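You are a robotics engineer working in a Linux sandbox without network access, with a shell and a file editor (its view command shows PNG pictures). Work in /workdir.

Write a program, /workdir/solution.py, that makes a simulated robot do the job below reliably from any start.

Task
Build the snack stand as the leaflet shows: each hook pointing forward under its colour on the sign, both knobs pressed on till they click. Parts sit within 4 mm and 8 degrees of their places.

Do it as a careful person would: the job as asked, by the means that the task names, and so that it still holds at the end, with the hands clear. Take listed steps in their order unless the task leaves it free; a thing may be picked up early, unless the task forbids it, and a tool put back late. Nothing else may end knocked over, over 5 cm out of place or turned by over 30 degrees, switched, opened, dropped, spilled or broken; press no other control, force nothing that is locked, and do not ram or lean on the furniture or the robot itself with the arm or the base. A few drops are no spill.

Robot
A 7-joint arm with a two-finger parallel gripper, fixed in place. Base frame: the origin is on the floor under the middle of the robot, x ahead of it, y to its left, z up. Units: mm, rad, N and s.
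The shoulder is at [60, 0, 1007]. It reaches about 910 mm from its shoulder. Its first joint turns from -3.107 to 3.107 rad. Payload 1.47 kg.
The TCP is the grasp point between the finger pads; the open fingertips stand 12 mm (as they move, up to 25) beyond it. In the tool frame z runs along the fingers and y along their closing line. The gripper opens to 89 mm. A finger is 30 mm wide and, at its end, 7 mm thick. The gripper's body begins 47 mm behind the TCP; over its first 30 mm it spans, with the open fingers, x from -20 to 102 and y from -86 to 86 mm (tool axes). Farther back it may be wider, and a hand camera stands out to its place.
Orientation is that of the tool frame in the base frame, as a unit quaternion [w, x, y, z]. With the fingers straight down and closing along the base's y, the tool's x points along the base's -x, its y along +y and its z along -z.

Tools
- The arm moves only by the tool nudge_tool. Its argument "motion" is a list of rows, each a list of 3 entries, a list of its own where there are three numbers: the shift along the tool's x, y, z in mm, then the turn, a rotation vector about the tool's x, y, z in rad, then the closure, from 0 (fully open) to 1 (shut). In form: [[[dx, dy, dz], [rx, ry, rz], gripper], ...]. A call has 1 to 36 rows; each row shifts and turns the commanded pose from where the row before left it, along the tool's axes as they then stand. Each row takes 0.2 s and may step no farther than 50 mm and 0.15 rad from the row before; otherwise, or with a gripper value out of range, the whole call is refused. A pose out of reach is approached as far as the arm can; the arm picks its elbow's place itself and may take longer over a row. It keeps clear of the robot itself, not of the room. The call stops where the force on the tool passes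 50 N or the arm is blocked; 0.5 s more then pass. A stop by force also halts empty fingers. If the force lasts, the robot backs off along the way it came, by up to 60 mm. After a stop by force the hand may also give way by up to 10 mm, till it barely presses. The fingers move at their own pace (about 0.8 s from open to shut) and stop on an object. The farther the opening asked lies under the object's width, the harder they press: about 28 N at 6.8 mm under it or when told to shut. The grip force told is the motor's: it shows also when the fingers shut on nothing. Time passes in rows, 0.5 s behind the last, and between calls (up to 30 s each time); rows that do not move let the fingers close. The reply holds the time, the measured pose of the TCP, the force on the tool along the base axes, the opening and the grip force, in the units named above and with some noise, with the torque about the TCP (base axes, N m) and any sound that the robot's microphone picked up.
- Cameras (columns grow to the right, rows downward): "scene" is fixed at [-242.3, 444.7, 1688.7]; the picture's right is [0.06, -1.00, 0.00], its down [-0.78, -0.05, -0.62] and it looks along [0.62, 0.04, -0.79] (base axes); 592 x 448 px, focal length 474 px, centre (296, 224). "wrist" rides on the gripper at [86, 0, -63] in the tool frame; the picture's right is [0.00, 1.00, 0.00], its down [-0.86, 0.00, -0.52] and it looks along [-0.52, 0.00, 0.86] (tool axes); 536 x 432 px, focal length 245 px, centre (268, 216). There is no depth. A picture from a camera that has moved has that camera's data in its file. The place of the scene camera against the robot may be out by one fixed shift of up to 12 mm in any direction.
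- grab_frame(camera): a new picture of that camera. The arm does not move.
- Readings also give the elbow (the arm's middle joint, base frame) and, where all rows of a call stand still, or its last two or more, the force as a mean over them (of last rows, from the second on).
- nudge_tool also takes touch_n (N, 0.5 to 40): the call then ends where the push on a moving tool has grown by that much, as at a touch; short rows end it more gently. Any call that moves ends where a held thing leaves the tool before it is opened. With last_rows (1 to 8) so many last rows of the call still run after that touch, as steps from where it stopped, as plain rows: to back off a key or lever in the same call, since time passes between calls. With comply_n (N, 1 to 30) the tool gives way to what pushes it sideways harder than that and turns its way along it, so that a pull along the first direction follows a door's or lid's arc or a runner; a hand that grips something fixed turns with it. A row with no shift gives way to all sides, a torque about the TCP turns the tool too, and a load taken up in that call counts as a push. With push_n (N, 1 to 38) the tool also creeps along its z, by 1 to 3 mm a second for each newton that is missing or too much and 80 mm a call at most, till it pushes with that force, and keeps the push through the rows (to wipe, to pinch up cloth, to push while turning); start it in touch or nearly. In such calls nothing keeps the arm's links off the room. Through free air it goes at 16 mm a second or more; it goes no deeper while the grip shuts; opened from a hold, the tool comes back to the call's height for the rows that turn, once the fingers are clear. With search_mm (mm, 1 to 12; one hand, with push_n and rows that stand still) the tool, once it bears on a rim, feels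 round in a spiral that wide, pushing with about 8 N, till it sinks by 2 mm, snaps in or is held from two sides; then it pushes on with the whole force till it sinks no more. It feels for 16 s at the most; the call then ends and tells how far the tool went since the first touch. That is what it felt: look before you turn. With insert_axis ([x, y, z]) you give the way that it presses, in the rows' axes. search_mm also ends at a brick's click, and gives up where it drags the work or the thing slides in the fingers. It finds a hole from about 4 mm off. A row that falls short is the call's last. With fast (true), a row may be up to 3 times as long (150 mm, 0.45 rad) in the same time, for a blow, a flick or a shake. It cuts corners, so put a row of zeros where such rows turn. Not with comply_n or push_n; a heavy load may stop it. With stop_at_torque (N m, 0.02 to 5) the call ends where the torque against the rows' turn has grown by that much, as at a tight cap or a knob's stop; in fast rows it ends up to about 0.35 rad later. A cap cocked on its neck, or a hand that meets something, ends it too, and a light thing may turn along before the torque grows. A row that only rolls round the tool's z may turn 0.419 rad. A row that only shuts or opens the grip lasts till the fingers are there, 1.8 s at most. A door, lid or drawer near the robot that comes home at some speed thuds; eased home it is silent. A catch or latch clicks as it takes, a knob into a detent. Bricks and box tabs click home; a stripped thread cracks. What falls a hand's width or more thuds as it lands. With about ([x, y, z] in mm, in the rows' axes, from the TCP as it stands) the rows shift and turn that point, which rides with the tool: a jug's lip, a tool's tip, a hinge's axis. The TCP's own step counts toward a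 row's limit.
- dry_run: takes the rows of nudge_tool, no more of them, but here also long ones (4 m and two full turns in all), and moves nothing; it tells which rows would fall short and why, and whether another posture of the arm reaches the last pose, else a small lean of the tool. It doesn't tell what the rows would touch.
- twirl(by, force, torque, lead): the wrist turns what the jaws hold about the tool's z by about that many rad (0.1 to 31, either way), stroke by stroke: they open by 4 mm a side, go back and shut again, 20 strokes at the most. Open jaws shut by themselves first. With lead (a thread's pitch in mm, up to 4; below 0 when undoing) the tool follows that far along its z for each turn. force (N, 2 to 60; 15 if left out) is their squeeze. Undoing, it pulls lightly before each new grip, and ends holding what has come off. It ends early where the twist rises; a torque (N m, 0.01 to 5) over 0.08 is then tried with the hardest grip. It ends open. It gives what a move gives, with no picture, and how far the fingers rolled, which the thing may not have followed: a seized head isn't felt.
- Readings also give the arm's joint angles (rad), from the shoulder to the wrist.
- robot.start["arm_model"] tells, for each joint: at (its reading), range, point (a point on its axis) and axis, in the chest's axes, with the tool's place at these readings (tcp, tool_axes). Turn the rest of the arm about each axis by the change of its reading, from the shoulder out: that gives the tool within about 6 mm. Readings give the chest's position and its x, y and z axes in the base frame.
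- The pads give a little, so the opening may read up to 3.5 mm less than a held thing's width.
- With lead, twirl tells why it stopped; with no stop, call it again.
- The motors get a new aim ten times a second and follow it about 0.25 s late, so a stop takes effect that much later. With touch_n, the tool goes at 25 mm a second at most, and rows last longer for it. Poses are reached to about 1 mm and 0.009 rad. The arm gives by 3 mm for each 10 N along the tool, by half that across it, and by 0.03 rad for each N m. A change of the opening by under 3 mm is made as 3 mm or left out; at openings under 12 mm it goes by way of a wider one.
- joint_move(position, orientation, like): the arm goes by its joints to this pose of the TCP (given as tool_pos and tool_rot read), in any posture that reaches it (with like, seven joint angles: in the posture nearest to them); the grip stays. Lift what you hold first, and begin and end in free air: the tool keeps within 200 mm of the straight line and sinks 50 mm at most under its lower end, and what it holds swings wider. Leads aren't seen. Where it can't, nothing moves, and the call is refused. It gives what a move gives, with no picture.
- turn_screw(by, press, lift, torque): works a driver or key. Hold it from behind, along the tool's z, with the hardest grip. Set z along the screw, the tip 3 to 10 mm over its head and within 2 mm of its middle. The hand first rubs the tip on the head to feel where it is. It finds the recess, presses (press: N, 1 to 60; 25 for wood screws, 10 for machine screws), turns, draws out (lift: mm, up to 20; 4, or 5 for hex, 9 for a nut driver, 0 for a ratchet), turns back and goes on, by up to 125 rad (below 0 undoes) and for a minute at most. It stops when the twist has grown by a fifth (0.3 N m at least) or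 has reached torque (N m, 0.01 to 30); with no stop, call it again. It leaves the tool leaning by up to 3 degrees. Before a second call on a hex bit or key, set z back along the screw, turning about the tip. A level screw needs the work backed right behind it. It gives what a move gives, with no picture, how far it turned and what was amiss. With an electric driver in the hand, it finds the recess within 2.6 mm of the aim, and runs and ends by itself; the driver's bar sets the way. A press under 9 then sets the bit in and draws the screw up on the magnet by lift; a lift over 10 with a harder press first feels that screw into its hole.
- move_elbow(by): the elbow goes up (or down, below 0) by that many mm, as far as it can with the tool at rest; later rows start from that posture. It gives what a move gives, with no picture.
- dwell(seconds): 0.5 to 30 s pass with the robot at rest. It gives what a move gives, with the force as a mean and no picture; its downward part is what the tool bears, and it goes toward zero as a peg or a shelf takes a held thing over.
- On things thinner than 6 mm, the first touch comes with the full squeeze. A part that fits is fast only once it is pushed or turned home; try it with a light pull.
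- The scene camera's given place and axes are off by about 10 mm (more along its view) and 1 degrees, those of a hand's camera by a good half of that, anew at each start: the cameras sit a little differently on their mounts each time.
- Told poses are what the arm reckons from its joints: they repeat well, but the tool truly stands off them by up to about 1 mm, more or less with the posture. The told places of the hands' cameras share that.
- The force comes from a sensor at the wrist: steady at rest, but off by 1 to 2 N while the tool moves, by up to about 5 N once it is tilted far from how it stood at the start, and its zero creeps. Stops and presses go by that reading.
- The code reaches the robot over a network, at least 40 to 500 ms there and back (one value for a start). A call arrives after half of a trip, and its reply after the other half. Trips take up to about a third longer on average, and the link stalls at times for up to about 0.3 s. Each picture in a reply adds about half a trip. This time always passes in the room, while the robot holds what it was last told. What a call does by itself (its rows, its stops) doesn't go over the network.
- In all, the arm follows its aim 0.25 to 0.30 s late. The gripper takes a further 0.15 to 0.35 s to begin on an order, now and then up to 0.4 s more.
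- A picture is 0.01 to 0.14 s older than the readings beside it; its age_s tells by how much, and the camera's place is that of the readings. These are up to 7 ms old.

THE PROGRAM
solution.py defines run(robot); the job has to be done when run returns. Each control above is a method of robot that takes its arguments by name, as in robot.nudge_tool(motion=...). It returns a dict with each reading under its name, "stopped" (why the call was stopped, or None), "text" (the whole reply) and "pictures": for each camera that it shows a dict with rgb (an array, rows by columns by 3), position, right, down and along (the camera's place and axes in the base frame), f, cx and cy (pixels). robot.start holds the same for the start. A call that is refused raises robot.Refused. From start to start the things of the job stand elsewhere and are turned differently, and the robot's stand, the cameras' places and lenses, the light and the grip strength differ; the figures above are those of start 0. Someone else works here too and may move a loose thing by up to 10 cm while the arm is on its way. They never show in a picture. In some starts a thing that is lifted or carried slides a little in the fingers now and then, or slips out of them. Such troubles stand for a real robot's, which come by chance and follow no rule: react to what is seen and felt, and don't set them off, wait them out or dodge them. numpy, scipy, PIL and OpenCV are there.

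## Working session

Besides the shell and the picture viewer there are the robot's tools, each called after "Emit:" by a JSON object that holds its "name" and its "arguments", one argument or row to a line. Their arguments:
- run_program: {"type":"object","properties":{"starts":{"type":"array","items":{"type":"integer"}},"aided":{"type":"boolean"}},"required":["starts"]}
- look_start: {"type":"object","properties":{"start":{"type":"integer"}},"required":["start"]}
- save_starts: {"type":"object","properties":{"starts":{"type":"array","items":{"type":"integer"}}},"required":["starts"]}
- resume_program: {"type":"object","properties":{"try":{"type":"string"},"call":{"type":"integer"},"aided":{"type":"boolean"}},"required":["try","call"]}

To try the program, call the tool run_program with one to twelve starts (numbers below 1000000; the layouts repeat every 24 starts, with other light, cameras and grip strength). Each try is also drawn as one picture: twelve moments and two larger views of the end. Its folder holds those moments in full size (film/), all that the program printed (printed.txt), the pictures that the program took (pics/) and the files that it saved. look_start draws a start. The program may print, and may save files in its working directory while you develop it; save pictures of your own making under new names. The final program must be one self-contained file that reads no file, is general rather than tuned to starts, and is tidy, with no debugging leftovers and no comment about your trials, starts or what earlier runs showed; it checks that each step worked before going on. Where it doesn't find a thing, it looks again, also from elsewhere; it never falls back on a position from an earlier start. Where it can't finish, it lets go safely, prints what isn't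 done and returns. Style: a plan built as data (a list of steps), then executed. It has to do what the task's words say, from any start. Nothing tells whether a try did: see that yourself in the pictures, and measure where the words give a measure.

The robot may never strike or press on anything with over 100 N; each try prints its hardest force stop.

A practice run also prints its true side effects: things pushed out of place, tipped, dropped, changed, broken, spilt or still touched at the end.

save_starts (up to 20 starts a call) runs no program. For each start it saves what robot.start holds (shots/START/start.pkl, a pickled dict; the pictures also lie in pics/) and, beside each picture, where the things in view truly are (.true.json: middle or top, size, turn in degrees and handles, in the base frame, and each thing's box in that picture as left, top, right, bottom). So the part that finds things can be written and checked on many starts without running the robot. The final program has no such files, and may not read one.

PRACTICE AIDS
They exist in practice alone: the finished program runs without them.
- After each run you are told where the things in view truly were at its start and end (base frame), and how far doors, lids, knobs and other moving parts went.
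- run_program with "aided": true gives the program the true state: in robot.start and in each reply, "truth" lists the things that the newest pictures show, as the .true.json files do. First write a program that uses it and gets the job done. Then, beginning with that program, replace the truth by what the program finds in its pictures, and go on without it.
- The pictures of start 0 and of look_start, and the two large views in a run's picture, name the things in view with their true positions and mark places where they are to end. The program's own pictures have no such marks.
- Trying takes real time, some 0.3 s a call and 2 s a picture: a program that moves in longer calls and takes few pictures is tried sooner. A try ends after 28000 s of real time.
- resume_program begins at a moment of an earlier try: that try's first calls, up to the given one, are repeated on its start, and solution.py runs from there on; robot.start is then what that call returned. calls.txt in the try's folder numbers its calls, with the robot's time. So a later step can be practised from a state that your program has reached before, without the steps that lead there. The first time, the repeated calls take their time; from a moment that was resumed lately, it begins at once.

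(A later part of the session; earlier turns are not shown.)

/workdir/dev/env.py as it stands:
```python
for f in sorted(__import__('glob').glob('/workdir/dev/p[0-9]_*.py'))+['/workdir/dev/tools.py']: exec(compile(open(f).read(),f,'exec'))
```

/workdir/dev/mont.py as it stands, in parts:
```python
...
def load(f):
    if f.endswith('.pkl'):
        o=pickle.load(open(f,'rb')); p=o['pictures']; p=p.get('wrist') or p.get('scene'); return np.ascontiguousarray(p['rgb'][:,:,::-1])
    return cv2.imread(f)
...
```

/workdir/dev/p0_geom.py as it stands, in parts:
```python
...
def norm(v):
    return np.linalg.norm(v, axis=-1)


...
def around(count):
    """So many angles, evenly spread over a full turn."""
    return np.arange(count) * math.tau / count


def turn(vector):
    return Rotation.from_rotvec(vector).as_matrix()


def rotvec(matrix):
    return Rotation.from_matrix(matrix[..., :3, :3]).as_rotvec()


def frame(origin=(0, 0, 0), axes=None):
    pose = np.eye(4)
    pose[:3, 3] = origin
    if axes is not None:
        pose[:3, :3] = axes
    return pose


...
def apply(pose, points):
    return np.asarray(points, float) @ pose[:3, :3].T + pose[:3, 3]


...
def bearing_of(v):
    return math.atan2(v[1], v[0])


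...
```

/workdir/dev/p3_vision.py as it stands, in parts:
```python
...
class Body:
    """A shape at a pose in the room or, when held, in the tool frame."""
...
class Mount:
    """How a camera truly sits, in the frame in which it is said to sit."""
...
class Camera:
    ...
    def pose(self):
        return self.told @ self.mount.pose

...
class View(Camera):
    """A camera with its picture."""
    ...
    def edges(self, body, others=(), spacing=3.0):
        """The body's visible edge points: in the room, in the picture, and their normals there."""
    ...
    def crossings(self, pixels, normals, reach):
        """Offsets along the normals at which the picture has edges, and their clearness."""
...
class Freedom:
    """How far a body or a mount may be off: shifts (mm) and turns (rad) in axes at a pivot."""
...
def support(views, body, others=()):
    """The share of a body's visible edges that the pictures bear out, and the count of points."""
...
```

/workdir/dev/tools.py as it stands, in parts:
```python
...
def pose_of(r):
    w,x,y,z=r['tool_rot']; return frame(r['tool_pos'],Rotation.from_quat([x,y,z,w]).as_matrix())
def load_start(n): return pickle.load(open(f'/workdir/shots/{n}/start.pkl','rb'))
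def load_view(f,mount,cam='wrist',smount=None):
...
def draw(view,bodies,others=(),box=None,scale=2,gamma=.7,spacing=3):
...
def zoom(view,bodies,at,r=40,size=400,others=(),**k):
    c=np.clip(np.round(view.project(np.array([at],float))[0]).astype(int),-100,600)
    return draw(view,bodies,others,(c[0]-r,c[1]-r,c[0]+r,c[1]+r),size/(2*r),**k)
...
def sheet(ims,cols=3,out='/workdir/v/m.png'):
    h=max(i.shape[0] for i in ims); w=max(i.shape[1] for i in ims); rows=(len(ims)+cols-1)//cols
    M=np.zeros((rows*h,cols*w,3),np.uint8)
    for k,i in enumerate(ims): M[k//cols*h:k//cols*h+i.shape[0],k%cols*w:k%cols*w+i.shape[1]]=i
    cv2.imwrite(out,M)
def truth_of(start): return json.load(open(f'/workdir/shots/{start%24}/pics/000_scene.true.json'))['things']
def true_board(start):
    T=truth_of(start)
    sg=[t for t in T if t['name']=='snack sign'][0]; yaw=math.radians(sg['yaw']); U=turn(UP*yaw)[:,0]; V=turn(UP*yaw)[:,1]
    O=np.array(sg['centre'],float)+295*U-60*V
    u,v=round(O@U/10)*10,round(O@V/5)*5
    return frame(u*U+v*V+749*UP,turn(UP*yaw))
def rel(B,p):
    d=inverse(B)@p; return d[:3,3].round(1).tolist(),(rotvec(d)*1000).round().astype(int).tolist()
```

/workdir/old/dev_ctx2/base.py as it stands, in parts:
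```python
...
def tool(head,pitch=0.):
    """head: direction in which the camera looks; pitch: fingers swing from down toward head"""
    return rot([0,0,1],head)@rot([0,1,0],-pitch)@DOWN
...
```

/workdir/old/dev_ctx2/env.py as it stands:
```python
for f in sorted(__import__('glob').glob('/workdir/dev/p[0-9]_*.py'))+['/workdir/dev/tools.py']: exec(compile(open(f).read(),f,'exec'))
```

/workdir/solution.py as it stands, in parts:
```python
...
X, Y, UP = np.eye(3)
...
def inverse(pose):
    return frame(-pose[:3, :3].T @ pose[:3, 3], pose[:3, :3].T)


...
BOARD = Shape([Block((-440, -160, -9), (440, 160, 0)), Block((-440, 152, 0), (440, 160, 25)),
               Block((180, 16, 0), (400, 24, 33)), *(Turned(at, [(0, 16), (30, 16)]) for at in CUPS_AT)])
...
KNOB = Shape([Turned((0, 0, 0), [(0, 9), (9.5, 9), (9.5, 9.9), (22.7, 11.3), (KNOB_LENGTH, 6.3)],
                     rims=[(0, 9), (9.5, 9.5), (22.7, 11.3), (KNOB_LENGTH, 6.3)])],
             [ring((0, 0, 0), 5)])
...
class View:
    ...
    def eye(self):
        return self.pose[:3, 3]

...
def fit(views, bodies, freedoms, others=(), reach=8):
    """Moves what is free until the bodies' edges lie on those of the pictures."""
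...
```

```bash
cd /workdir; cat > /tmp/b.py <<'E'
exec(open('/workdir/dev/env.py').read())
m=Mount(frame([-0.33,7.46,2.77],turn(np.array([7.73,3.07,4.44])/1000))); B=true_board(1)
V=lambda *ns:[load_view(f'runs/007_start1/p{n:03d}.pkl',m) for n in ns]
ims=[]
for t,ns in zip([t for t in truth_of(1) if t['name']=='end knob'],((3,7,165,92),(3,165,170,191))):
    print(t)
    vs=V(*ns); best=[]
    for yaw in around(12):
        A=turn(UP*yaw)@turn(Y*math.pi/2); k=Body(KNOB,frame(np.array([*t['centre'][:2],760.3])-A[:,2]*14,A))
        fit(vs,[k],[Freedom(k,[2,2,1],[.03,.03,.2],(0,0,14),np.eye(3))],[],6); best.append((support(vs,k)[0],k))
    print(np.round([b[0] for b in best],2)); k=max(best,key=lambda b:b[0])[1]; print(apply(inverse(B),k.middle),np.degrees(bearing_of(k.pose[:3,2])))
    for v in vs:
        r=int(245*24/norm(v.eye-k.middle)); ims+= [zoom(v,[],k.middle,r,300),zoom(v,[k],k.middle,r,300,spacing=2)]
sheet(ims,4)
E
python3 /tmp/b.py
```

```text
{'name': 'end knob', 'centre': [325.0, 300.0, 760.0], 'size': [23.0, 23.0, 28.0], 'yaw': -129.0, 'tilt': 90, 'foot_top_z': [749.0, 772.0], 'box': [375, 255, 389, 267]}
[0.18 0.31 0.31 0.18 0.16 0.2  0.14 0.18 0.28 0.17 0.17 0.16]
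[  -3.84 -142.04   11.87] 51.3892725200246
{'name': 'end knob', 'centre': [396.0, 255.0, 760.0], 'size': [23.0, 23.0, 28.0], 'yaw': -150.0, 'tilt': 90, 'foot_top_z': [749.0, 772.0], 'box': [386, 230, 399, 242]}
[0.13 0.47 0.31 0.15 0.15 0.12 0.13 0.19 0.2  0.11 0.11 0.13]
[  76.9  -122.98   11.3 ] 32.74606433036603
```

View /workdir/v/m.png

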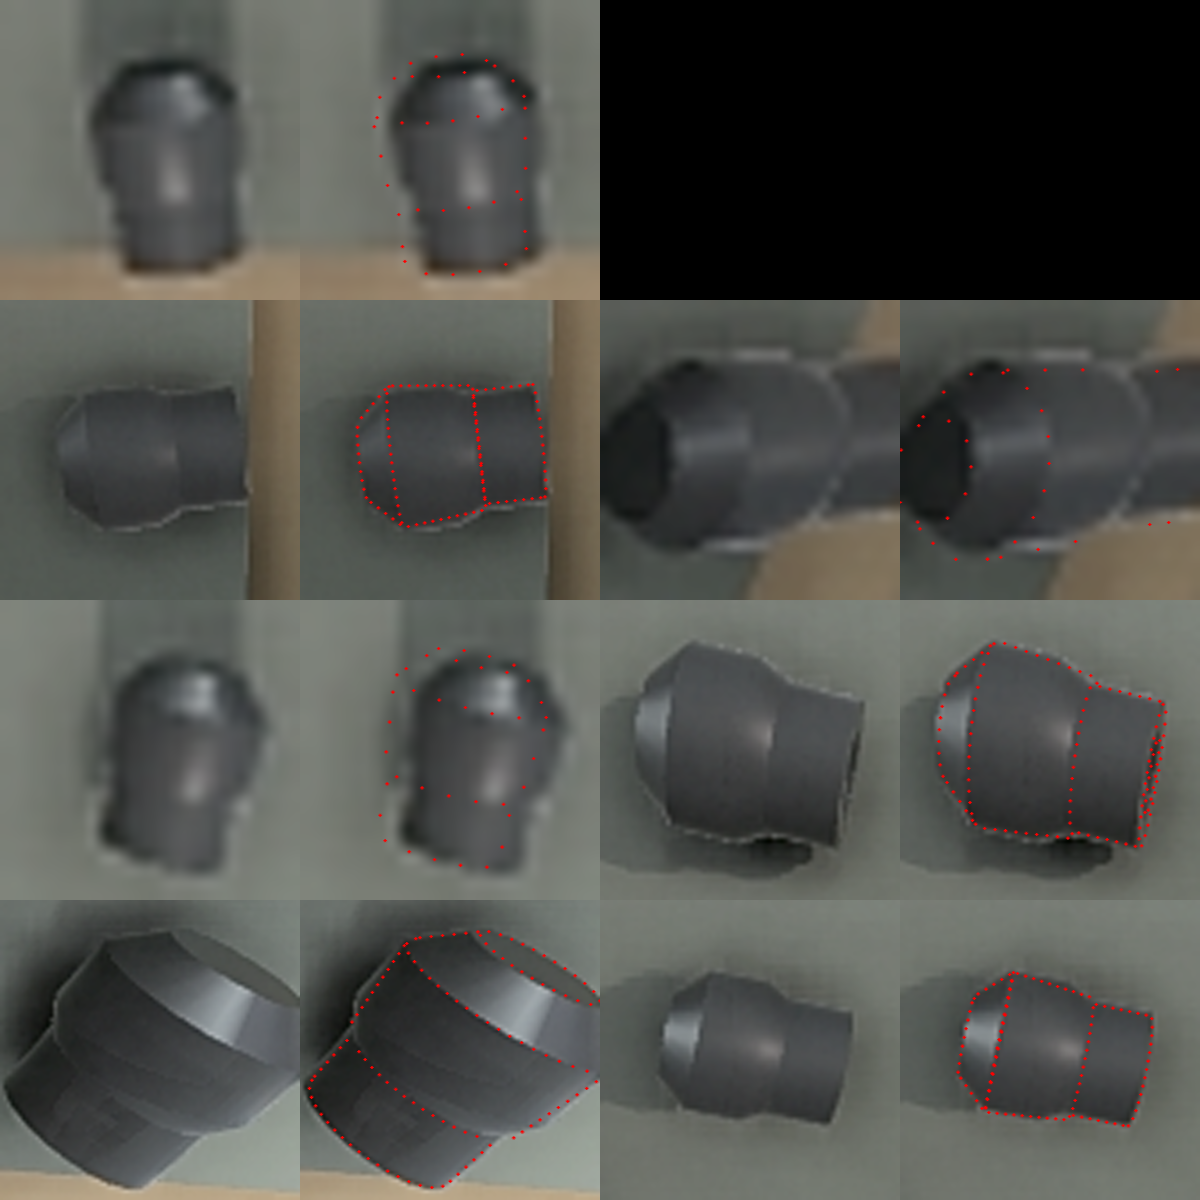

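```bash
cd /workdir; cat > /tmp/c.py <<'E'
exec(open('/workdir/dev/env.py').read())
m=Mount(frame([-0.33,7.46,2.77],turn(np.array([7.73,3.07,4.44])/1000))); B=true_board(1)
V=lambda *ns:[load_view(f'runs/007_start1/p{n:03d}.pkl',m) for n in ns]
vs=V(3,5,7,9,14,32,57,59,64,76,82,87,103,120,140,165,191)
b=Body(BOARD,B)
for r in (6,4): fit(vs,[b],[Freedom(m,[6]*3,[.008]*3),Freedom(b,[3]*3,[0,0,.005])],reach=r)
print(m.pose[:3,3],rotvec(m.pose)*1000,rel(B,b.pose))
rows=[]
for v in vs:
    m2=Mount(m.pose.copy()); v.mount=m2; s0=support([v],b)
    fit([v],[b],[Freedom(m2,[1]*3,[.003]*3)],reach=4); d=inverse(m.pose)@m2.pose
    print(v.name[-8:],apply(inverse(v.tool),v.told[:3,3]),np.round(s0,2),round(support([v],b)[0],2),d[:3,3],rotvec(d)*1000)
    v.mount=m
    P,px,n=v.edges(b); off,cl=v.crossings(px,n,3); k=(cl*np.exp(-off**2/4)).argmax(1); o=off[np.arange(len(k)),k]; w=cl[np.arange(len(k)),k]
    q=(px-v.centre)/v.focal; rows.append(np.c_[o,w,dot(q,n)*v.focal,dot(q,n)*dot(q,q)*v.focal,n])
R=np.vstack(rows); R=R[(R[:,1]>.5)&(abs(R[:,0])<2)]
print(len(R),R[:,0].std(),np.linalg.lstsq(R[:,2:],R[:,0],rcond=None)[0]*[1000,1000,1,1])
pickle.dump(m.pose,open('/tmp/m7.pkl','wb'))
sheet([draw(v,[b],scale=1.7) for v in (vs[0],vs[1],vs[2],vs[12])],2)
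E
python3 /tmp/c.py
```

```text
[0.45 7.21 2.51] [7.36 1.07 9.96] ([0.3, 0.8, -0.3], [0, 0, 1])
p003.pkl [ 86.63   0.13 -62.46] [  0.58 722.  ] 0.58 [-0.07 -0.84 -0.18] [-1.2   0.16  0.38]
p005.pkl [ 85.94   1.19 -62.98] [  0.58 530.  ] 0.6 [ 0.41 -0.24  0.04] [-1.79 -2.11 -0.25]
p007.pkl [ 86.3    0.26 -62.07] [  0.54 471.  ] 0.58 [ 0.05 -0.25 -0.1 ] [-1.47  1.32  0.71]
p009.pkl [ 86.76  -0.67 -62.77] [  0.54 502.  ] 0.58 [-0.35 -0.3   0.4 ] [-1.85  0.23 -0.72]
p014.pkl [ 86.24   0.57 -62.53] [  0.57 499.  ] 0.58 [-0.51 -0.37 -0.32] [-0.27  0.76  0.61]
p032.pkl [ 87.21   0.34 -62.37] [  0.57 542.  ] 0.6 [ 0.9  -0.59 -0.17] [-0.23 -1.38  0.46]
p057.pkl [ 86.66   0.87 -62.01] [  0.52 557.  ] 0.52 [ 0.16  0.22 -0.17] [ 0.16 -0.07 -0.24]
p059.pkl [ 86.42   0.55 -61.77] [  0.5 586. ] 0.53 [-0.53 -0.48 -0.03] [-0.47  1.89  1.24]
p064.pkl [ 86.46   0.85 -61.88] [  0.45 317.  ] 0.49 [-0.03  0.31  0.16] [-0.87 -0.47  0.01]
p076.pkl [ 85.42   0.95 -62.67] [  0.54 330.  ] 0.56 [ 0.31 -0.35 -0.24] [-1.44 -0.91 -0.25]
p082.pkl [ 85.69   0.71 -62.01] [  0.54 390.  ] 0.54 [ 0.38 -0.46 -0.3 ] [-1.57 -1.15  1.43]
p087.pkl [ 87.52  -1.53 -62.64] [  0.67 372.  ] 0.67 [-0.02  0.06  0.12] [-0.13  0.05 -0.13]
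p103.pkl [ 85.37   0.57 -63.39] [  0.6 284. ] 0.65 [ 0.36 -0.36 -0.25] [-0.51 -2.66 -0.15]
p120.pkl [ 86.98  -0.6  -62.59] [  0.68 404.  ] 0.71 [ 0.05 -0.21  0.31] [ 0.03  0.31 -0.08]
p140.pkl [ 85.88   1.64 -61.3 ] [  0.41 436.  ] 0.43 [ 0.27 -0.08 -0.23] [-1.58 -1.3  -0.57]
p165.pkl [ 86.71  -0.51 -62.44] [ 0.52 84.  ] 0.53 [-0.04 -0.15 -0.38] [0.41 0.13 1.15]
p191.pkl [ 87.01  -0.7  -62.36] [ 0.65 89.  ] 0.68 [ 0.05  0.17 -0.53] [0.23 0.66 0.72]
5356 0.595469136050315 [ 0.03 -0.43  0.02 -0.  ]
```

View /workdir/v/m.png

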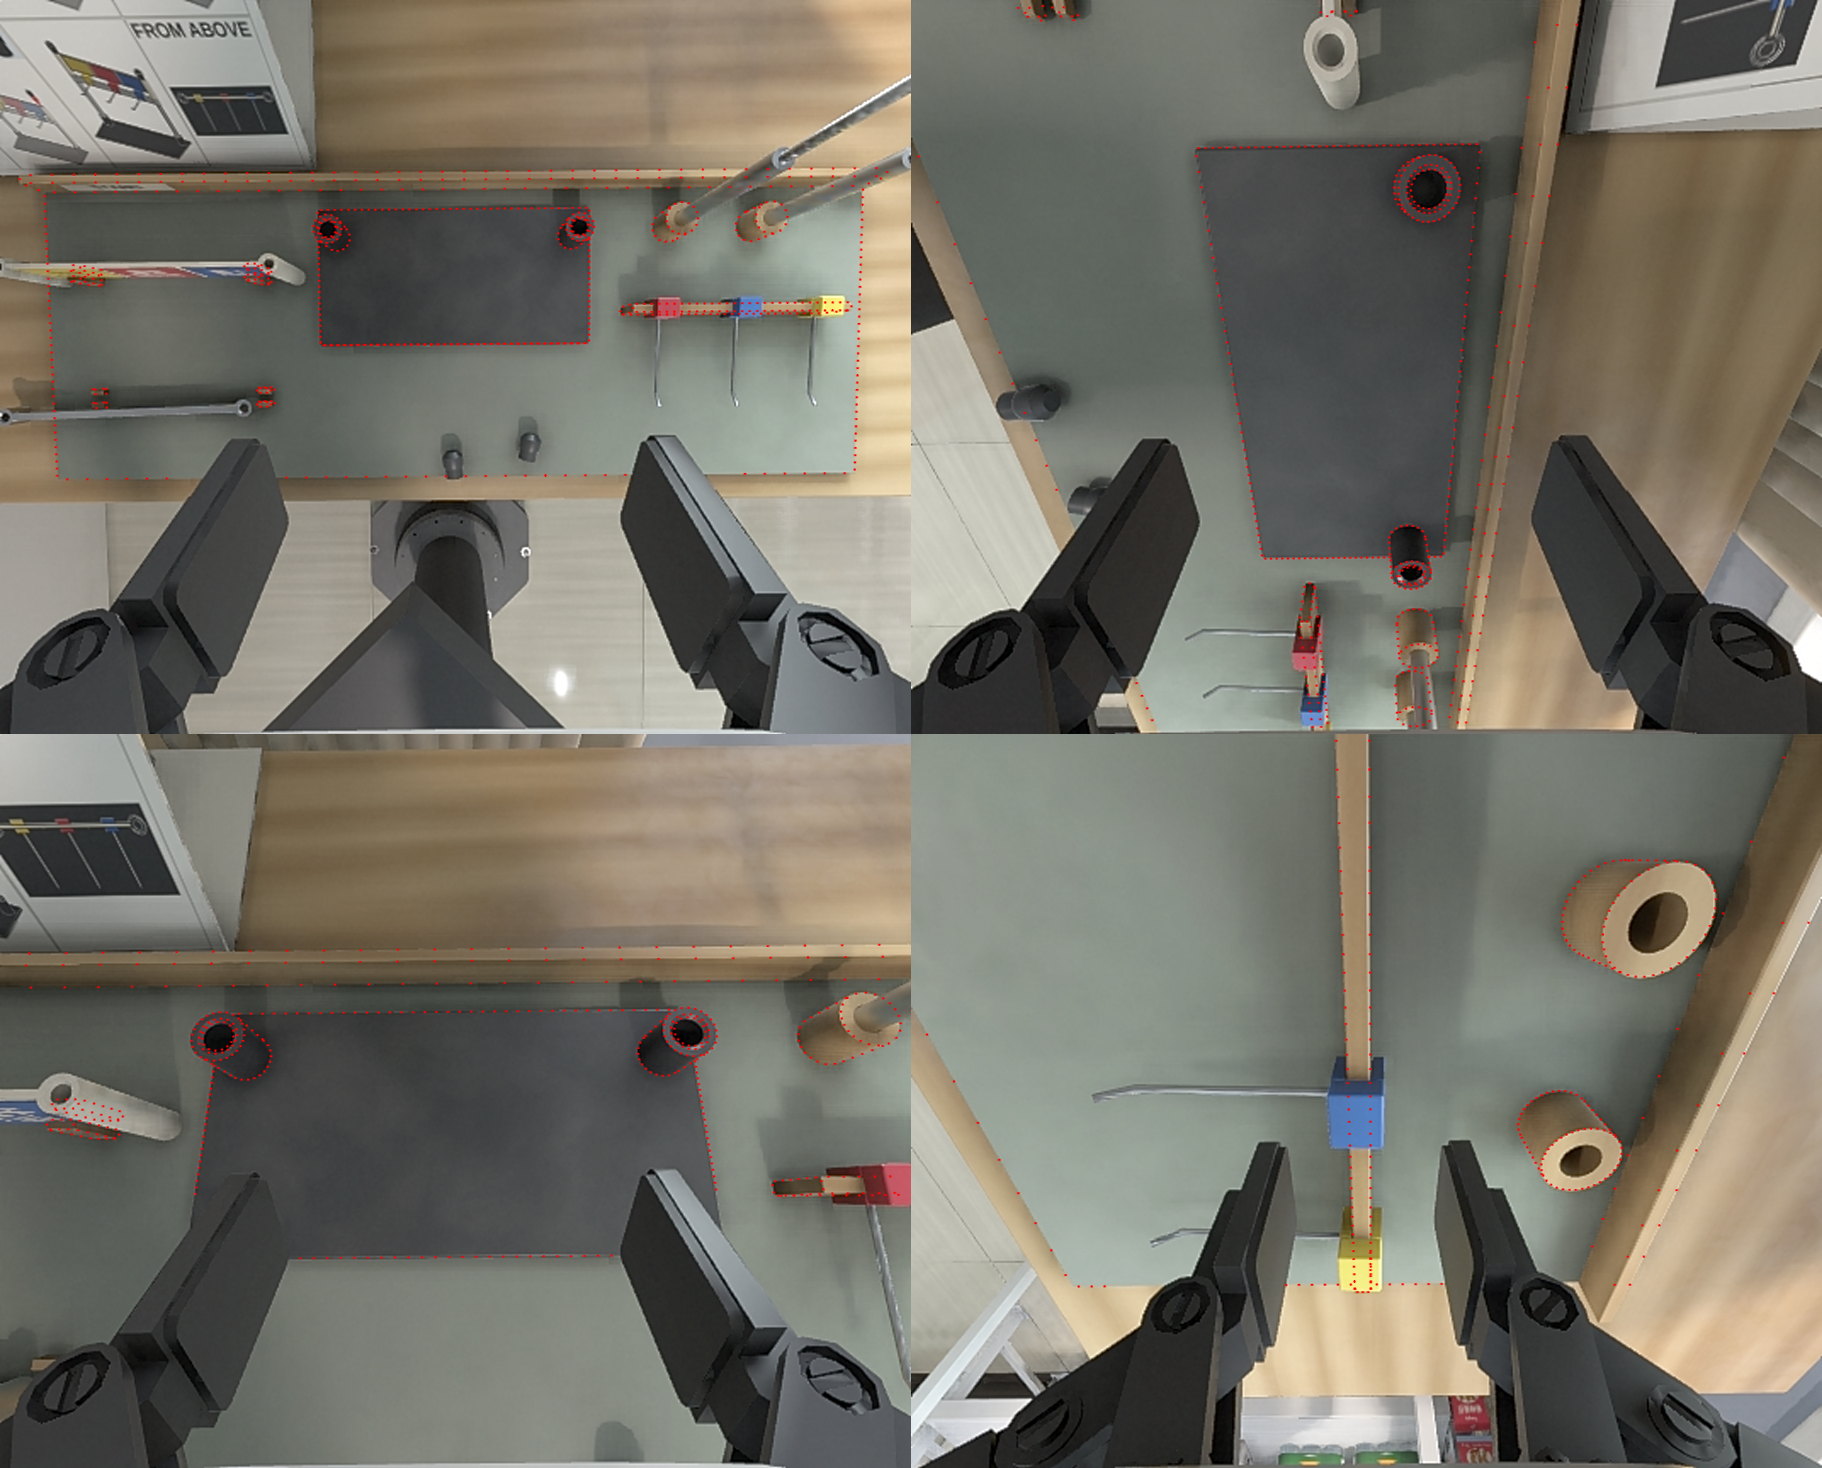

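```bash
cd /workdir; cat > /tmp/c.py <<'E'
exec(open('/workdir/dev/env.py').read())
m=Mount(); A=[];b=[];L=[]
for f in sorted(glob.glob('runs/007_start1/p*.pkl')):
    v=load_view(f,m)
    if v.cam!='wrist': continue
    d=inverse(v.tool)@v.told; L.append((f[-8:],d,v.tool))
    A.append(np.c_[v.tool[:3,:3],np.eye(3)]); b.append(v.told[:3,3]-v.tool[:3,3])
x,res,*_=np.linalg.lstsq(np.vstack(A),np.concatenate(b),rcond=None); print(x,np.sqrt(res/len(b)/3))
R0=Rotation.from_matrix([l[1][:3,:3] for l in L]).mean().as_matrix()
for (n,d,T),a,bb in list(zip(L,A,b))[::2]: print(n,d[:3,3],'res',bb-a@x,'rot tool',rotvec(d[:3,:3]@R0.T)*1000,'rot base',T[:3,:3]@rotvec(d[:3,:3]@R0.T)*1000)
o=pickle.load(open('runs/007_start1/p003.pkl','rb')); print(o['text'],o['taken'],{k:v for k,v in o['pictures']['wrist'].items() if k!='rgb'})
for n in range(0,24,3):
    s=load_start(n); v=View(s['pictures']['wrist'],m,pose_of(s),88); d=inverse(v.tool)@v.told; print(d[:3,3],rotvec(d[:3,:3]@R0.T)*1000)
E
python3 /tmp/c.py
```

```text
[ 86.27  -0.03 -63.31   1.09   0.11  -0.69] [0.37]
p003.pkl [ 86.63   0.13 -62.46] res [-0.47  0.29  0.11] rot tool [ 0.84 -0.61 -2.37] rot base [-0.71  0.15  2.48]
p007.pkl [ 86.3    0.26 -62.07] res [-0.25  0.33 -0.16] rot tool [ 0.54 -1.21 -0.5 ] rot base [-0.84  0.87  0.74]
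p014.pkl [ 86.24   0.57 -62.53] res [-0.42 -0.28 -0.01] rot tool [ 0.22 -0.59 -0.22] rot base [-0.36  0.48  0.3 ]
p028.pkl [ 86.49   1.26 -62.28] res [ 0.31 -0.52 -0.11] rot tool [-1.29 -0.53  2.09] rot base [-0.47  0.28 -2.45]
p037.pkl [ 86.42   0.35 -62.38] res [-0.42  0.03 -0.05] rot tool [ 0.27  0.25 -0.5 ] rot base [ 0.18 -0.18  0.57]
p051.pkl [ 86.52   0.84 -62.15] res [ 0.07 -0.18 -0.21] rot tool [ 2.2   0.1  -0.14] rot base [1.38 1.26 1.17]
p057.pkl [ 86.66   0.87 -62.01] res [ 0.35  0.06 -0.07] rot tool [ 1.22 -2.84  0.99] rot base [-0.89  3.12  0.04]
p064.pkl [ 86.46   0.85 -61.88] res [ 0.05 -0.21 -0.56] rot tool [ 1.02 -2.5  -1.33] rot base [-1.47  2.06  1.63]
p072.pkl [ 86.01   0.26 -61.97] res [-0.71 -0.09 -0.66] rot tool [ 1.36  0.83 -2.21] rot base [-0.39  1.55  2.21]
p079.pkl [ 85.43   0.53 -62.57] res [-0.1  -0.3  -0.04] rot tool [ 1.32  3.18 -0.67] rot base [1.28 3.2  0.67]
p087.pkl [ 87.52  -1.53 -62.64] res [0.85 0.07 0.01] rot tool [-1.06 -0.4  -1.58] rot base [-0.47  1.03  1.58]
p097.pkl [ 86.48  -1.   -63.3 ] res [-0.26  0.43  0.67] rot tool [-2.82 -0.06  0.47] rot base [-1.96  2.03 -0.47]
p108.pkl [ 85.18   1.11 -62.34] res [ 0.48 -0.07 -0.28] rot tool [ 0.47  2.45 -0.48] rot base [1.4  2.06 0.48]
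p120.pkl [ 86.98  -0.6  -62.59] res [-0.19 -0.21 -0.04] rot tool [-3.71  1.58 -0.7 ] rot base [-3.74  1.49  0.72]
p135.pkl [ 86.34  -0.7  -63.22] res [-0.57  0.31  0.59] rot tool [-3.01  0.64  0.51] rot base [-2.58  1.66 -0.52]
p145.pkl [ 85.63   0.69 -62.69] res [-0.14 -0.05  0.07] rot tool [ 1.88  1.04 -1.58] rot base [-0.6   2.07  1.58]
p155.pkl [ 85.4    0.69 -63.11] res [ 0.03 -0.21  0.49] rot tool [ 0.83  3.49 -1.48] rot base [1.88 3.06 1.48]
p160.pkl [ 85.31   1.18 -62.34] res [ 0.44  0.07 -0.28] rot tool [ 4.71  2.97 -1.71] rot base [-1.24  5.43  1.7 ]
p170.pkl [ 86.65   0.37 -62.84] res [-0.54 -0.05  0.22] rot tool [-1.15 -0.95 -0.58] rot base [-1.46 -0.32  0.57]
p177.pkl [ 84.48   0.56 -63.01] res [-0.43 -0.16 -1.1 ] rot tool [-0.14  1.07  3.46] rot base [ 2.74  2.37 -0.14]
p184.pkl [ 86.     0.77 -62.47] res [0.03 0.17 0.42] rot tool [ 2.68 -2.06  3.53] rot base [0.13 4.08 2.68]
p196.pkl [ 87.23   0.4  -62.58] res [-0.05  0.04 -0.04] rot tool [-1.11 -1.95 -1.01] rot base [-1.99  1.06  1.  ]
taken  {'position': array([ 418.5,  389.2, 1205.4]), 'right': array([ 0.71, -0.71, -0.  ]), 'down': array([-0.7 , -0.71,  0.05]), 'along': array([-0.03, -0.03, -1.  ]), 'f': 244.9, 'cx': 268.0, 'cy': 216.0, 'age_s': 0.023}
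[ 87.4  -0.7 -62.4] [ 0.16 -0.77  4.51]
[ 86.72   0.82 -62.63] [-1.77  1.98  2.44]
[ 86.9   -0.73 -62.7 ] [-1.32  2.32  2.98]
[ 85.5   0.5 -62.8] [-0.29  1.07  1.37]
[ 86.3  -1.1 -62.7] [-2.61  0.71  1.37]
[ 87.3   0.2 -63. ] [-2.72  0.48  1.77]
[ 85.6   0.5 -62.6] [-1.91  1.57 -0.21]
[ 84.12   0.5  -60.43] [-0.03 -0.49  1.86]
```

```bash
cd /workdir; cat > /tmp/c.py <<'E'
exec(open('/workdir/dev/env.py').read())
B=true_board(1)
for mode in (0,1,2):
    m=Mount(pickle.load(open('/tmp/m7.pkl','rb')))
    vs=[load_view(f'runs/007_start1/p{n:03d}.pkl',m) for n in (3,5,7,9,14,32,57,59,64,76,82,87,103,120,140,165,191,97,135,160,184,55)]
    ds=[inverse(v.tool)@v.told for v in vs]; D=frame(np.mean([d[:3,3] for d in ds],0),Rotation.from_matrix([d[:3,:3] for d in ds]).mean().as_matrix())
    for v in vs:
        if mode==1: v.told=v.tool@D
        if mode==2: v.told=frame((v.tool@D)[:3,3],v.told[:3,:3])
    b=Body(BOARD,B)
    for r in (6,4): fit(vs,[b],[Freedom(m,[6]*3,[.008]*3),Freedom(b,[3]*3,[0,0,.005])],reach=r)
    print(mode,m.pose[:3,3],rotvec(m.pose)*1000,rel(B,b.pose),support(vs,b)); E=[]
    for v in vs:
        m2=Mount(m.pose.copy()); v.mount=m2
        fit([v],[b],[Freedom(m2,[1.5]*3,[.005]*3)],reach=4); d=inverse(m.pose)@m2.pose; E.append(np.r_[d[:3,3],rotvec(d)*1000])
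    print(np.sqrt((np.array(E)**2).mean(0)))
print(repr(pickle.load(open('runs/007_start1/p003.pkl','rb'))['pictures']['wrist']['along'].tolist()))
E
python3 /tmp/c.py; grep -m3 tool_rot -r runs/005_start0/printed.txt; sed -n 14,26p runs/005_start0/printed.txt | cut -c1-150
```

```text
0 [0.48 7.2  2.47] [7.17 0.83 9.74] ([0.3, 0.7, -0.2], [0, 0, 1]) (np.float64(0.5490284854050482), 8928)
[0.46 0.57 0.32 1.53 1.38 0.73]
1 [0.57 7.82 1.26] [ 7.89 -0.24 10.18] ([-0.3, 0.3, 0.9], [0, 0, 0]) (np.float64(0.5106098045678479), 8890)
[0.73 0.65 0.42 1.85 2.24 1.3 ]
2 [0.21 7.64 1.79] [6.93 0.72 9.73] ([-0.4, -0.2, 0.4], [0, 0, 1]) (np.float64(0.5278702087508409), 8956)
[0.58 0.51 0.44 1.52 1.41 0.71]
[-0.0336, -0.0315, -0.999]
tool_rot: [-0.059, 0.914, 0.378, 0.137]
tool_rot: [-0.001, 0.925, -0.381, 0.001]
go [ 286.3  328.8 1100. ] err [ 0.07 -0.03  0.7 ] [-0.0014 -0.0024 -0.0015] F [0.3, -0.3, -0.6] q [0.817, -0.51, 0.143, 2.224, 0.021, 1.127, 0.161] t 
go [ 286.3  328.8 1100. ] err [ 0.57 -0.03 -0.4 ] [ 0.0065  0.0051 -0.0017] F [0.0, -0.1, -0.7] q [0.819, -0.51, 0.136, 2.229, 0.03, 1.122, 0.155] t 8
go [ 286.3  328.8 1100. ] err [ 0.07  0.37 -0.2 ] [0.0032 0.0013 0.002 ] F [0.3, -0.5, -0.5] q [0.817, -0.51, 0.141, 2.227, 0.026, 1.122, 0.157] t 9.3
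zero rows
[286.4, 329.2, 1099.9] [-0.059, 0.913, 0.379, 0.138]
[286.4, 329.2, 1099.9] [-0.059, 0.914, 0.378, 0.138]
[286.4, 329.2, 1099.9] [-0.059, 0.913, 0.379, 0.138]
[286.2, 329.0, 1100.7] [-0.059, 0.914, 0.378, 0.138]
[286.2, 329.0, 1100.7] [-0.059, 0.914, 0.378, 0.138]
[286.2, 329.0, 1100.7] [-0.059, 0.914, 0.378, 0.138]
[287.1, 330.3, 1100.5] [-0.058, 0.915, 0.374, 0.138]
[287.1, 330.2, 1100.7] [-0.058, 0.915, 0.374, 0.138]
go [ 392.4  434.9 1045. ] err [ 0.1 -0.3 -0.1] [0.0008 0.0018 0.004 ] F [0.4, 0.0, 0.5] q [0.654, 0.25, 0.309, 1.518, -0.075, 1.386, 1.751] t 20.1 []
```

```bash
cd /workdir; cat > /tmp/c.py <<'E'
exec(open('/workdir/dev/env.py').read())
m=Mount(); D=[]
for n in range(24):
    s=load_start(n); v=View(s['pictures']['wrist'],m,pose_of(s),88); d=inverse(v.tool)@v.told; D.append(d)
    am=s['arm_model']; print(n,d[:3,3],d[:3,2]*1000,d[:3,0]*1000,'model-tcp',np.array(am['tcp'])+s['chest position']-s['tool_pos'])
print(np.mean([d[:3,3] for d in D],0),Rotation.from_matrix([d[:3,:3] for d in D]).mean().as_matrix()*1000)
for st in (2,5,17):
    print(st,[ (inverse(v.tool)@v.told)[:3,3] for v in [load_view(f,m) for f in glob.glob(f'runs/006_start{st}/*.pkl')[:2]]])
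E
python3 /tmp/c.py
```

```text
0 [ 87.4  -0.7 -62.4] [-518.56   -2.87  855.04] [ -3.06 999.99   1.5 ] model-tcp [-0.1 -0.3  0. ]
1 [ 85.3   0.  -62.3] [-515.61    0.74  856.82] [   2.54 1000.      0.67] model-tcp [-0.3 -0.2  0.2]
2 [ 86.6    0.83 -62.9 ] [-517.3    -0.36  855.8 ] [   0.74 1000.      0.87] model-tcp [0.  0.5 0.1]
3 [ 86.72   0.82 -62.63] [-516.21   -0.14  856.46] [  -0.99 1000.     -0.43] model-tcp [ 0.2 -0.1  0.1]
4 [ 87.33  -0.53 -62.63] [-518.09   -0.58  855.33] [  -0.69 1000.      0.26] model-tcp [-0.1 -0.1  0. ]
5 [ 86.58   0.33 -62.57] [-517.2     1.03  855.86] [   0.48 1000.     -0.92] model-tcp [ 0.3 -0.4  0. ]
6 [ 86.9   -0.73 -62.7 ] [-515.92   -0.8   856.64] [  -1.53 1000.      0.02] model-tcp [-0.2  0.  -0.1]
7 [ 85.68  -0.6  -62.47] [-517.89    0.42  855.44] [  -0.3  1000.     -0.68] model-tcp [0.1 0.1 0. ]
8 [ 86.6    0.65 -62.5 ] [-517.99   -0.94  855.39] [  -1.99 1000.     -0.11] model-tcp [-0.2 -0.3 -0.1]
9 [ 85.5   0.5 -62.8] [-516.99   -0.85  855.99] [   0.07 1000.      1.04] model-tcp [0.  0.1 0. ]
10 [ 85.8  -1.  -62.3] [-517.3    -0.35  855.8 ] [   0.38 1000.      0.63] model-tcp [0.1 0.1 0. ]
11 [ 87.1    0.07 -62.4 ] [-518.04    1.14  855.36] [  -0.   1000.     -1.33] model-tcp [ 0.  -0.2 -0.2]
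12 [ 86.3  -1.1 -62.7] [-517.3     1.13  855.8 ] [   0.08 1000.     -1.28] model-tcp [-0.1 -0.3  0. ]
13 [ 87.15   0.15 -62.35] [-515.49   -1.13  856.89] [   1.29 1000.      2.09] model-tcp [-0.2  0.  -0.5]
14 [ 85.7   -1.37 -62.5 ] [-517.49    0.38  855.69] [   1.32 1000.      0.35] model-tcp [ 0.  -0.2  0. ]
15 [ 87.3   0.2 -63. ] [-517.49    1.02  855.69] [  -0.32 1000.     -1.39] model-tcp [ 0.  -0.3  0.2]
16 [ 86.2   -0.57 -62.8 ] [-516.68   -0.33  856.18] [   1.5  1000.      1.28] model-tcp [0.1 0.1 0.2]
17 [ 89.02   0.7  -60.82] [-517.21    1.46  855.86] [   0.67 1000.     -1.3 ] model-tcp [-0.1 -0.1  0.4]
18 [ 85.6   0.5 -62.6] [-516.57    1.35  856.25] [   1.66 1000.     -0.57] model-tcp [ 0.1 -0.4 -0.2]
19 [ 86.3   1.1 -62.5] [-517.18    0.36  855.87] [  -1.65 1000.     -1.41] model-tcp [ 0.3  0.  -0.1]
20 [ 86.52  -1.2  -62.52] [-516.02    0.13  856.58] [   1.92 1000.      1.  ] model-tcp [-0.1 -0.1 -0.2]
21 [ 84.12   0.5  -60.43] [-518.32   -1.34  855.18] [  -0.42 1000.      1.31] model-tcp [ 0.1 -0.3 -0.2]
22 [ 86.1   -0.83 -62.5 ] [-516.11   -1.56  856.52] [  -2.41 1000.      0.36] model-tcp [ 0.1 -0.1  0.2]
23 [ 85.4    0.53 -62.4 ] [-518.18    0.93  855.27] [   0.82 1000.     -0.59] model-tcp [-0.2  0.1  0. ]
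[ 86.38  -0.07 -62.41] [[   0.   -855.91 -517.13]
 [1000.      0.03   -0.05]
 [   0.06 -517.13  855.91]]
2 [array([ 86.6 ,   0.83, -62.9 ]), array([ 86.6 ,   0.83, -62.9 ])]
5 [array([ 86.58,   0.33, -62.57]), array([ 86.58,   0.33, -62.57])]
17 [array([ 89.02,   0.7 , -60.82]), array([ 89.02,   0.7 , -60.82])]
```

```bash
cd /workdir && ls -la . dev old/dev_ctx2 runs
```

```text
.:
total 72
drwxr-xr-x  9 agent agent  4096 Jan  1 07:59 .
drwxr-xr-x 22 root  root   4096 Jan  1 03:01 ..
drwxr-xr-x  2 agent agent  4096 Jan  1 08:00 dev
drwxr-xr-x  3 agent agent  4096 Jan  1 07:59 old
drwxr-xr-x  2 agent agent  4096 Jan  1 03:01 pics
drwxr-xr-x  9 agent agent  4096 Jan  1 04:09 runs
drwxr-xr-x 26 agent agent  4096 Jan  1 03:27 shots
-rw-r--r--  1 agent agent 32103 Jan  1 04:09 solution.py
drwxr-xr-x  3 agent agent  4096 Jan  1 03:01 start0
drwxr-xr-x  2 agent agent  4096 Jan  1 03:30 v

dev:
total 76
drwxr-xr-x 2 agent agent 4096 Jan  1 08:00 .
drwxr-xr-x 9 agent agent 4096 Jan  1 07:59 ..
-rw-r--r-- 1 agent agent 1294 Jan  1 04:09 debug.py
-rw-r--r-- 1 agent agent  135 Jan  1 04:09 env.py
-rw-r--r-- 1 agent agent 8363 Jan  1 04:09 exp1.py
-rw-r--r-- 1 agent agent  905 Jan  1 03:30 mont.py
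-rw-r--r-- 1 agent agent 2101 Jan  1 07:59 p0_geom.py
-rw-r--r-- 1 agent agent 6880 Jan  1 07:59 p1_shape.py
-rw-r--r-- 1 agent agent 4672 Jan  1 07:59 p2_parts.py
-rw-r--r-- 1 agent agent 9655 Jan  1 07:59 p3_vision.py
-rw-r--r-- 1 agent agent 4503 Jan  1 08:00 p4_scan.py
-rw-r--r-- 1 agent agent 2662 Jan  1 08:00 tools.py

old/dev_ctx2:
total 96
drwxr-xr-x 2 agent agent 4096 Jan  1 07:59 .
drwxr-xr-x 3 agent agent 4096 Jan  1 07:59 ..
-rw-r--r-- 1 agent agent  805 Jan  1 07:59 D.pkl
-rw-r--r-- 1 agent agent 2329 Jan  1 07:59 base.py
-rw-r--r-- 1 agent agent 3126 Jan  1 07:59 collect.py
-rw-r--r-- 1 agent agent 1294 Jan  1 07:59 debug.py
-rw-r--r-- 1 agent agent  135 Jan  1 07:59 env.py
-rw-r--r-- 1 agent agent 8363 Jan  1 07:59 exp1.py
-rw-r--r-- 1 agent agent  905 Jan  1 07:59 mont.py
-rw-r--r-- 1 agent agent 1726 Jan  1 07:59 p0_geom.py
-rw-r--r-- 1 agent agent 4729 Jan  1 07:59 p1_shape.py
-rw-r--r-- 1 agent agent 3118 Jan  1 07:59 p2_parts.py
-rw-r--r-- 1 agent agent 9539 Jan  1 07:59 p3_vision.py
-rw-r--r-- 1 agent agent 3334 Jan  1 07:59 p5_arm.py
-rw-r--r-- 1 agent agent 2665 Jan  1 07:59 param.py
-rw-r--r-- 1 agent agent  547 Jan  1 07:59 t1.py
-rw-r--r-- 1 agent agent 4255 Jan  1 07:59 t2.py
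-rw-r--r-- 1 agent agent 2293 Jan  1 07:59 tools.py

runs:
total 36
drwxr-xr-x 9 agent agent 4096 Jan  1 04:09 .
drwxr-xr-x 9 agent agent 4096 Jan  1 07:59 ..
drwxr-xr-x 3 agent agent 4096 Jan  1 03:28 003_start3
drwxr-xr-x 4 agent agent 4096 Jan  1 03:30 004_start2
drwxr-xr-x 4 agent agent 4096 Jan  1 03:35 005_start0
drwxr-xr-x 4 agent agent 4096 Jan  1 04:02 006_start17
drwxr-xr-x 4 agent agent 4096 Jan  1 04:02 006_start2
drwxr-xr-x 4 agent agent 4096 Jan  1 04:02 006_start5
drwxr-xr-x 4 agent agent 4096 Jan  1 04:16 007_start1
```

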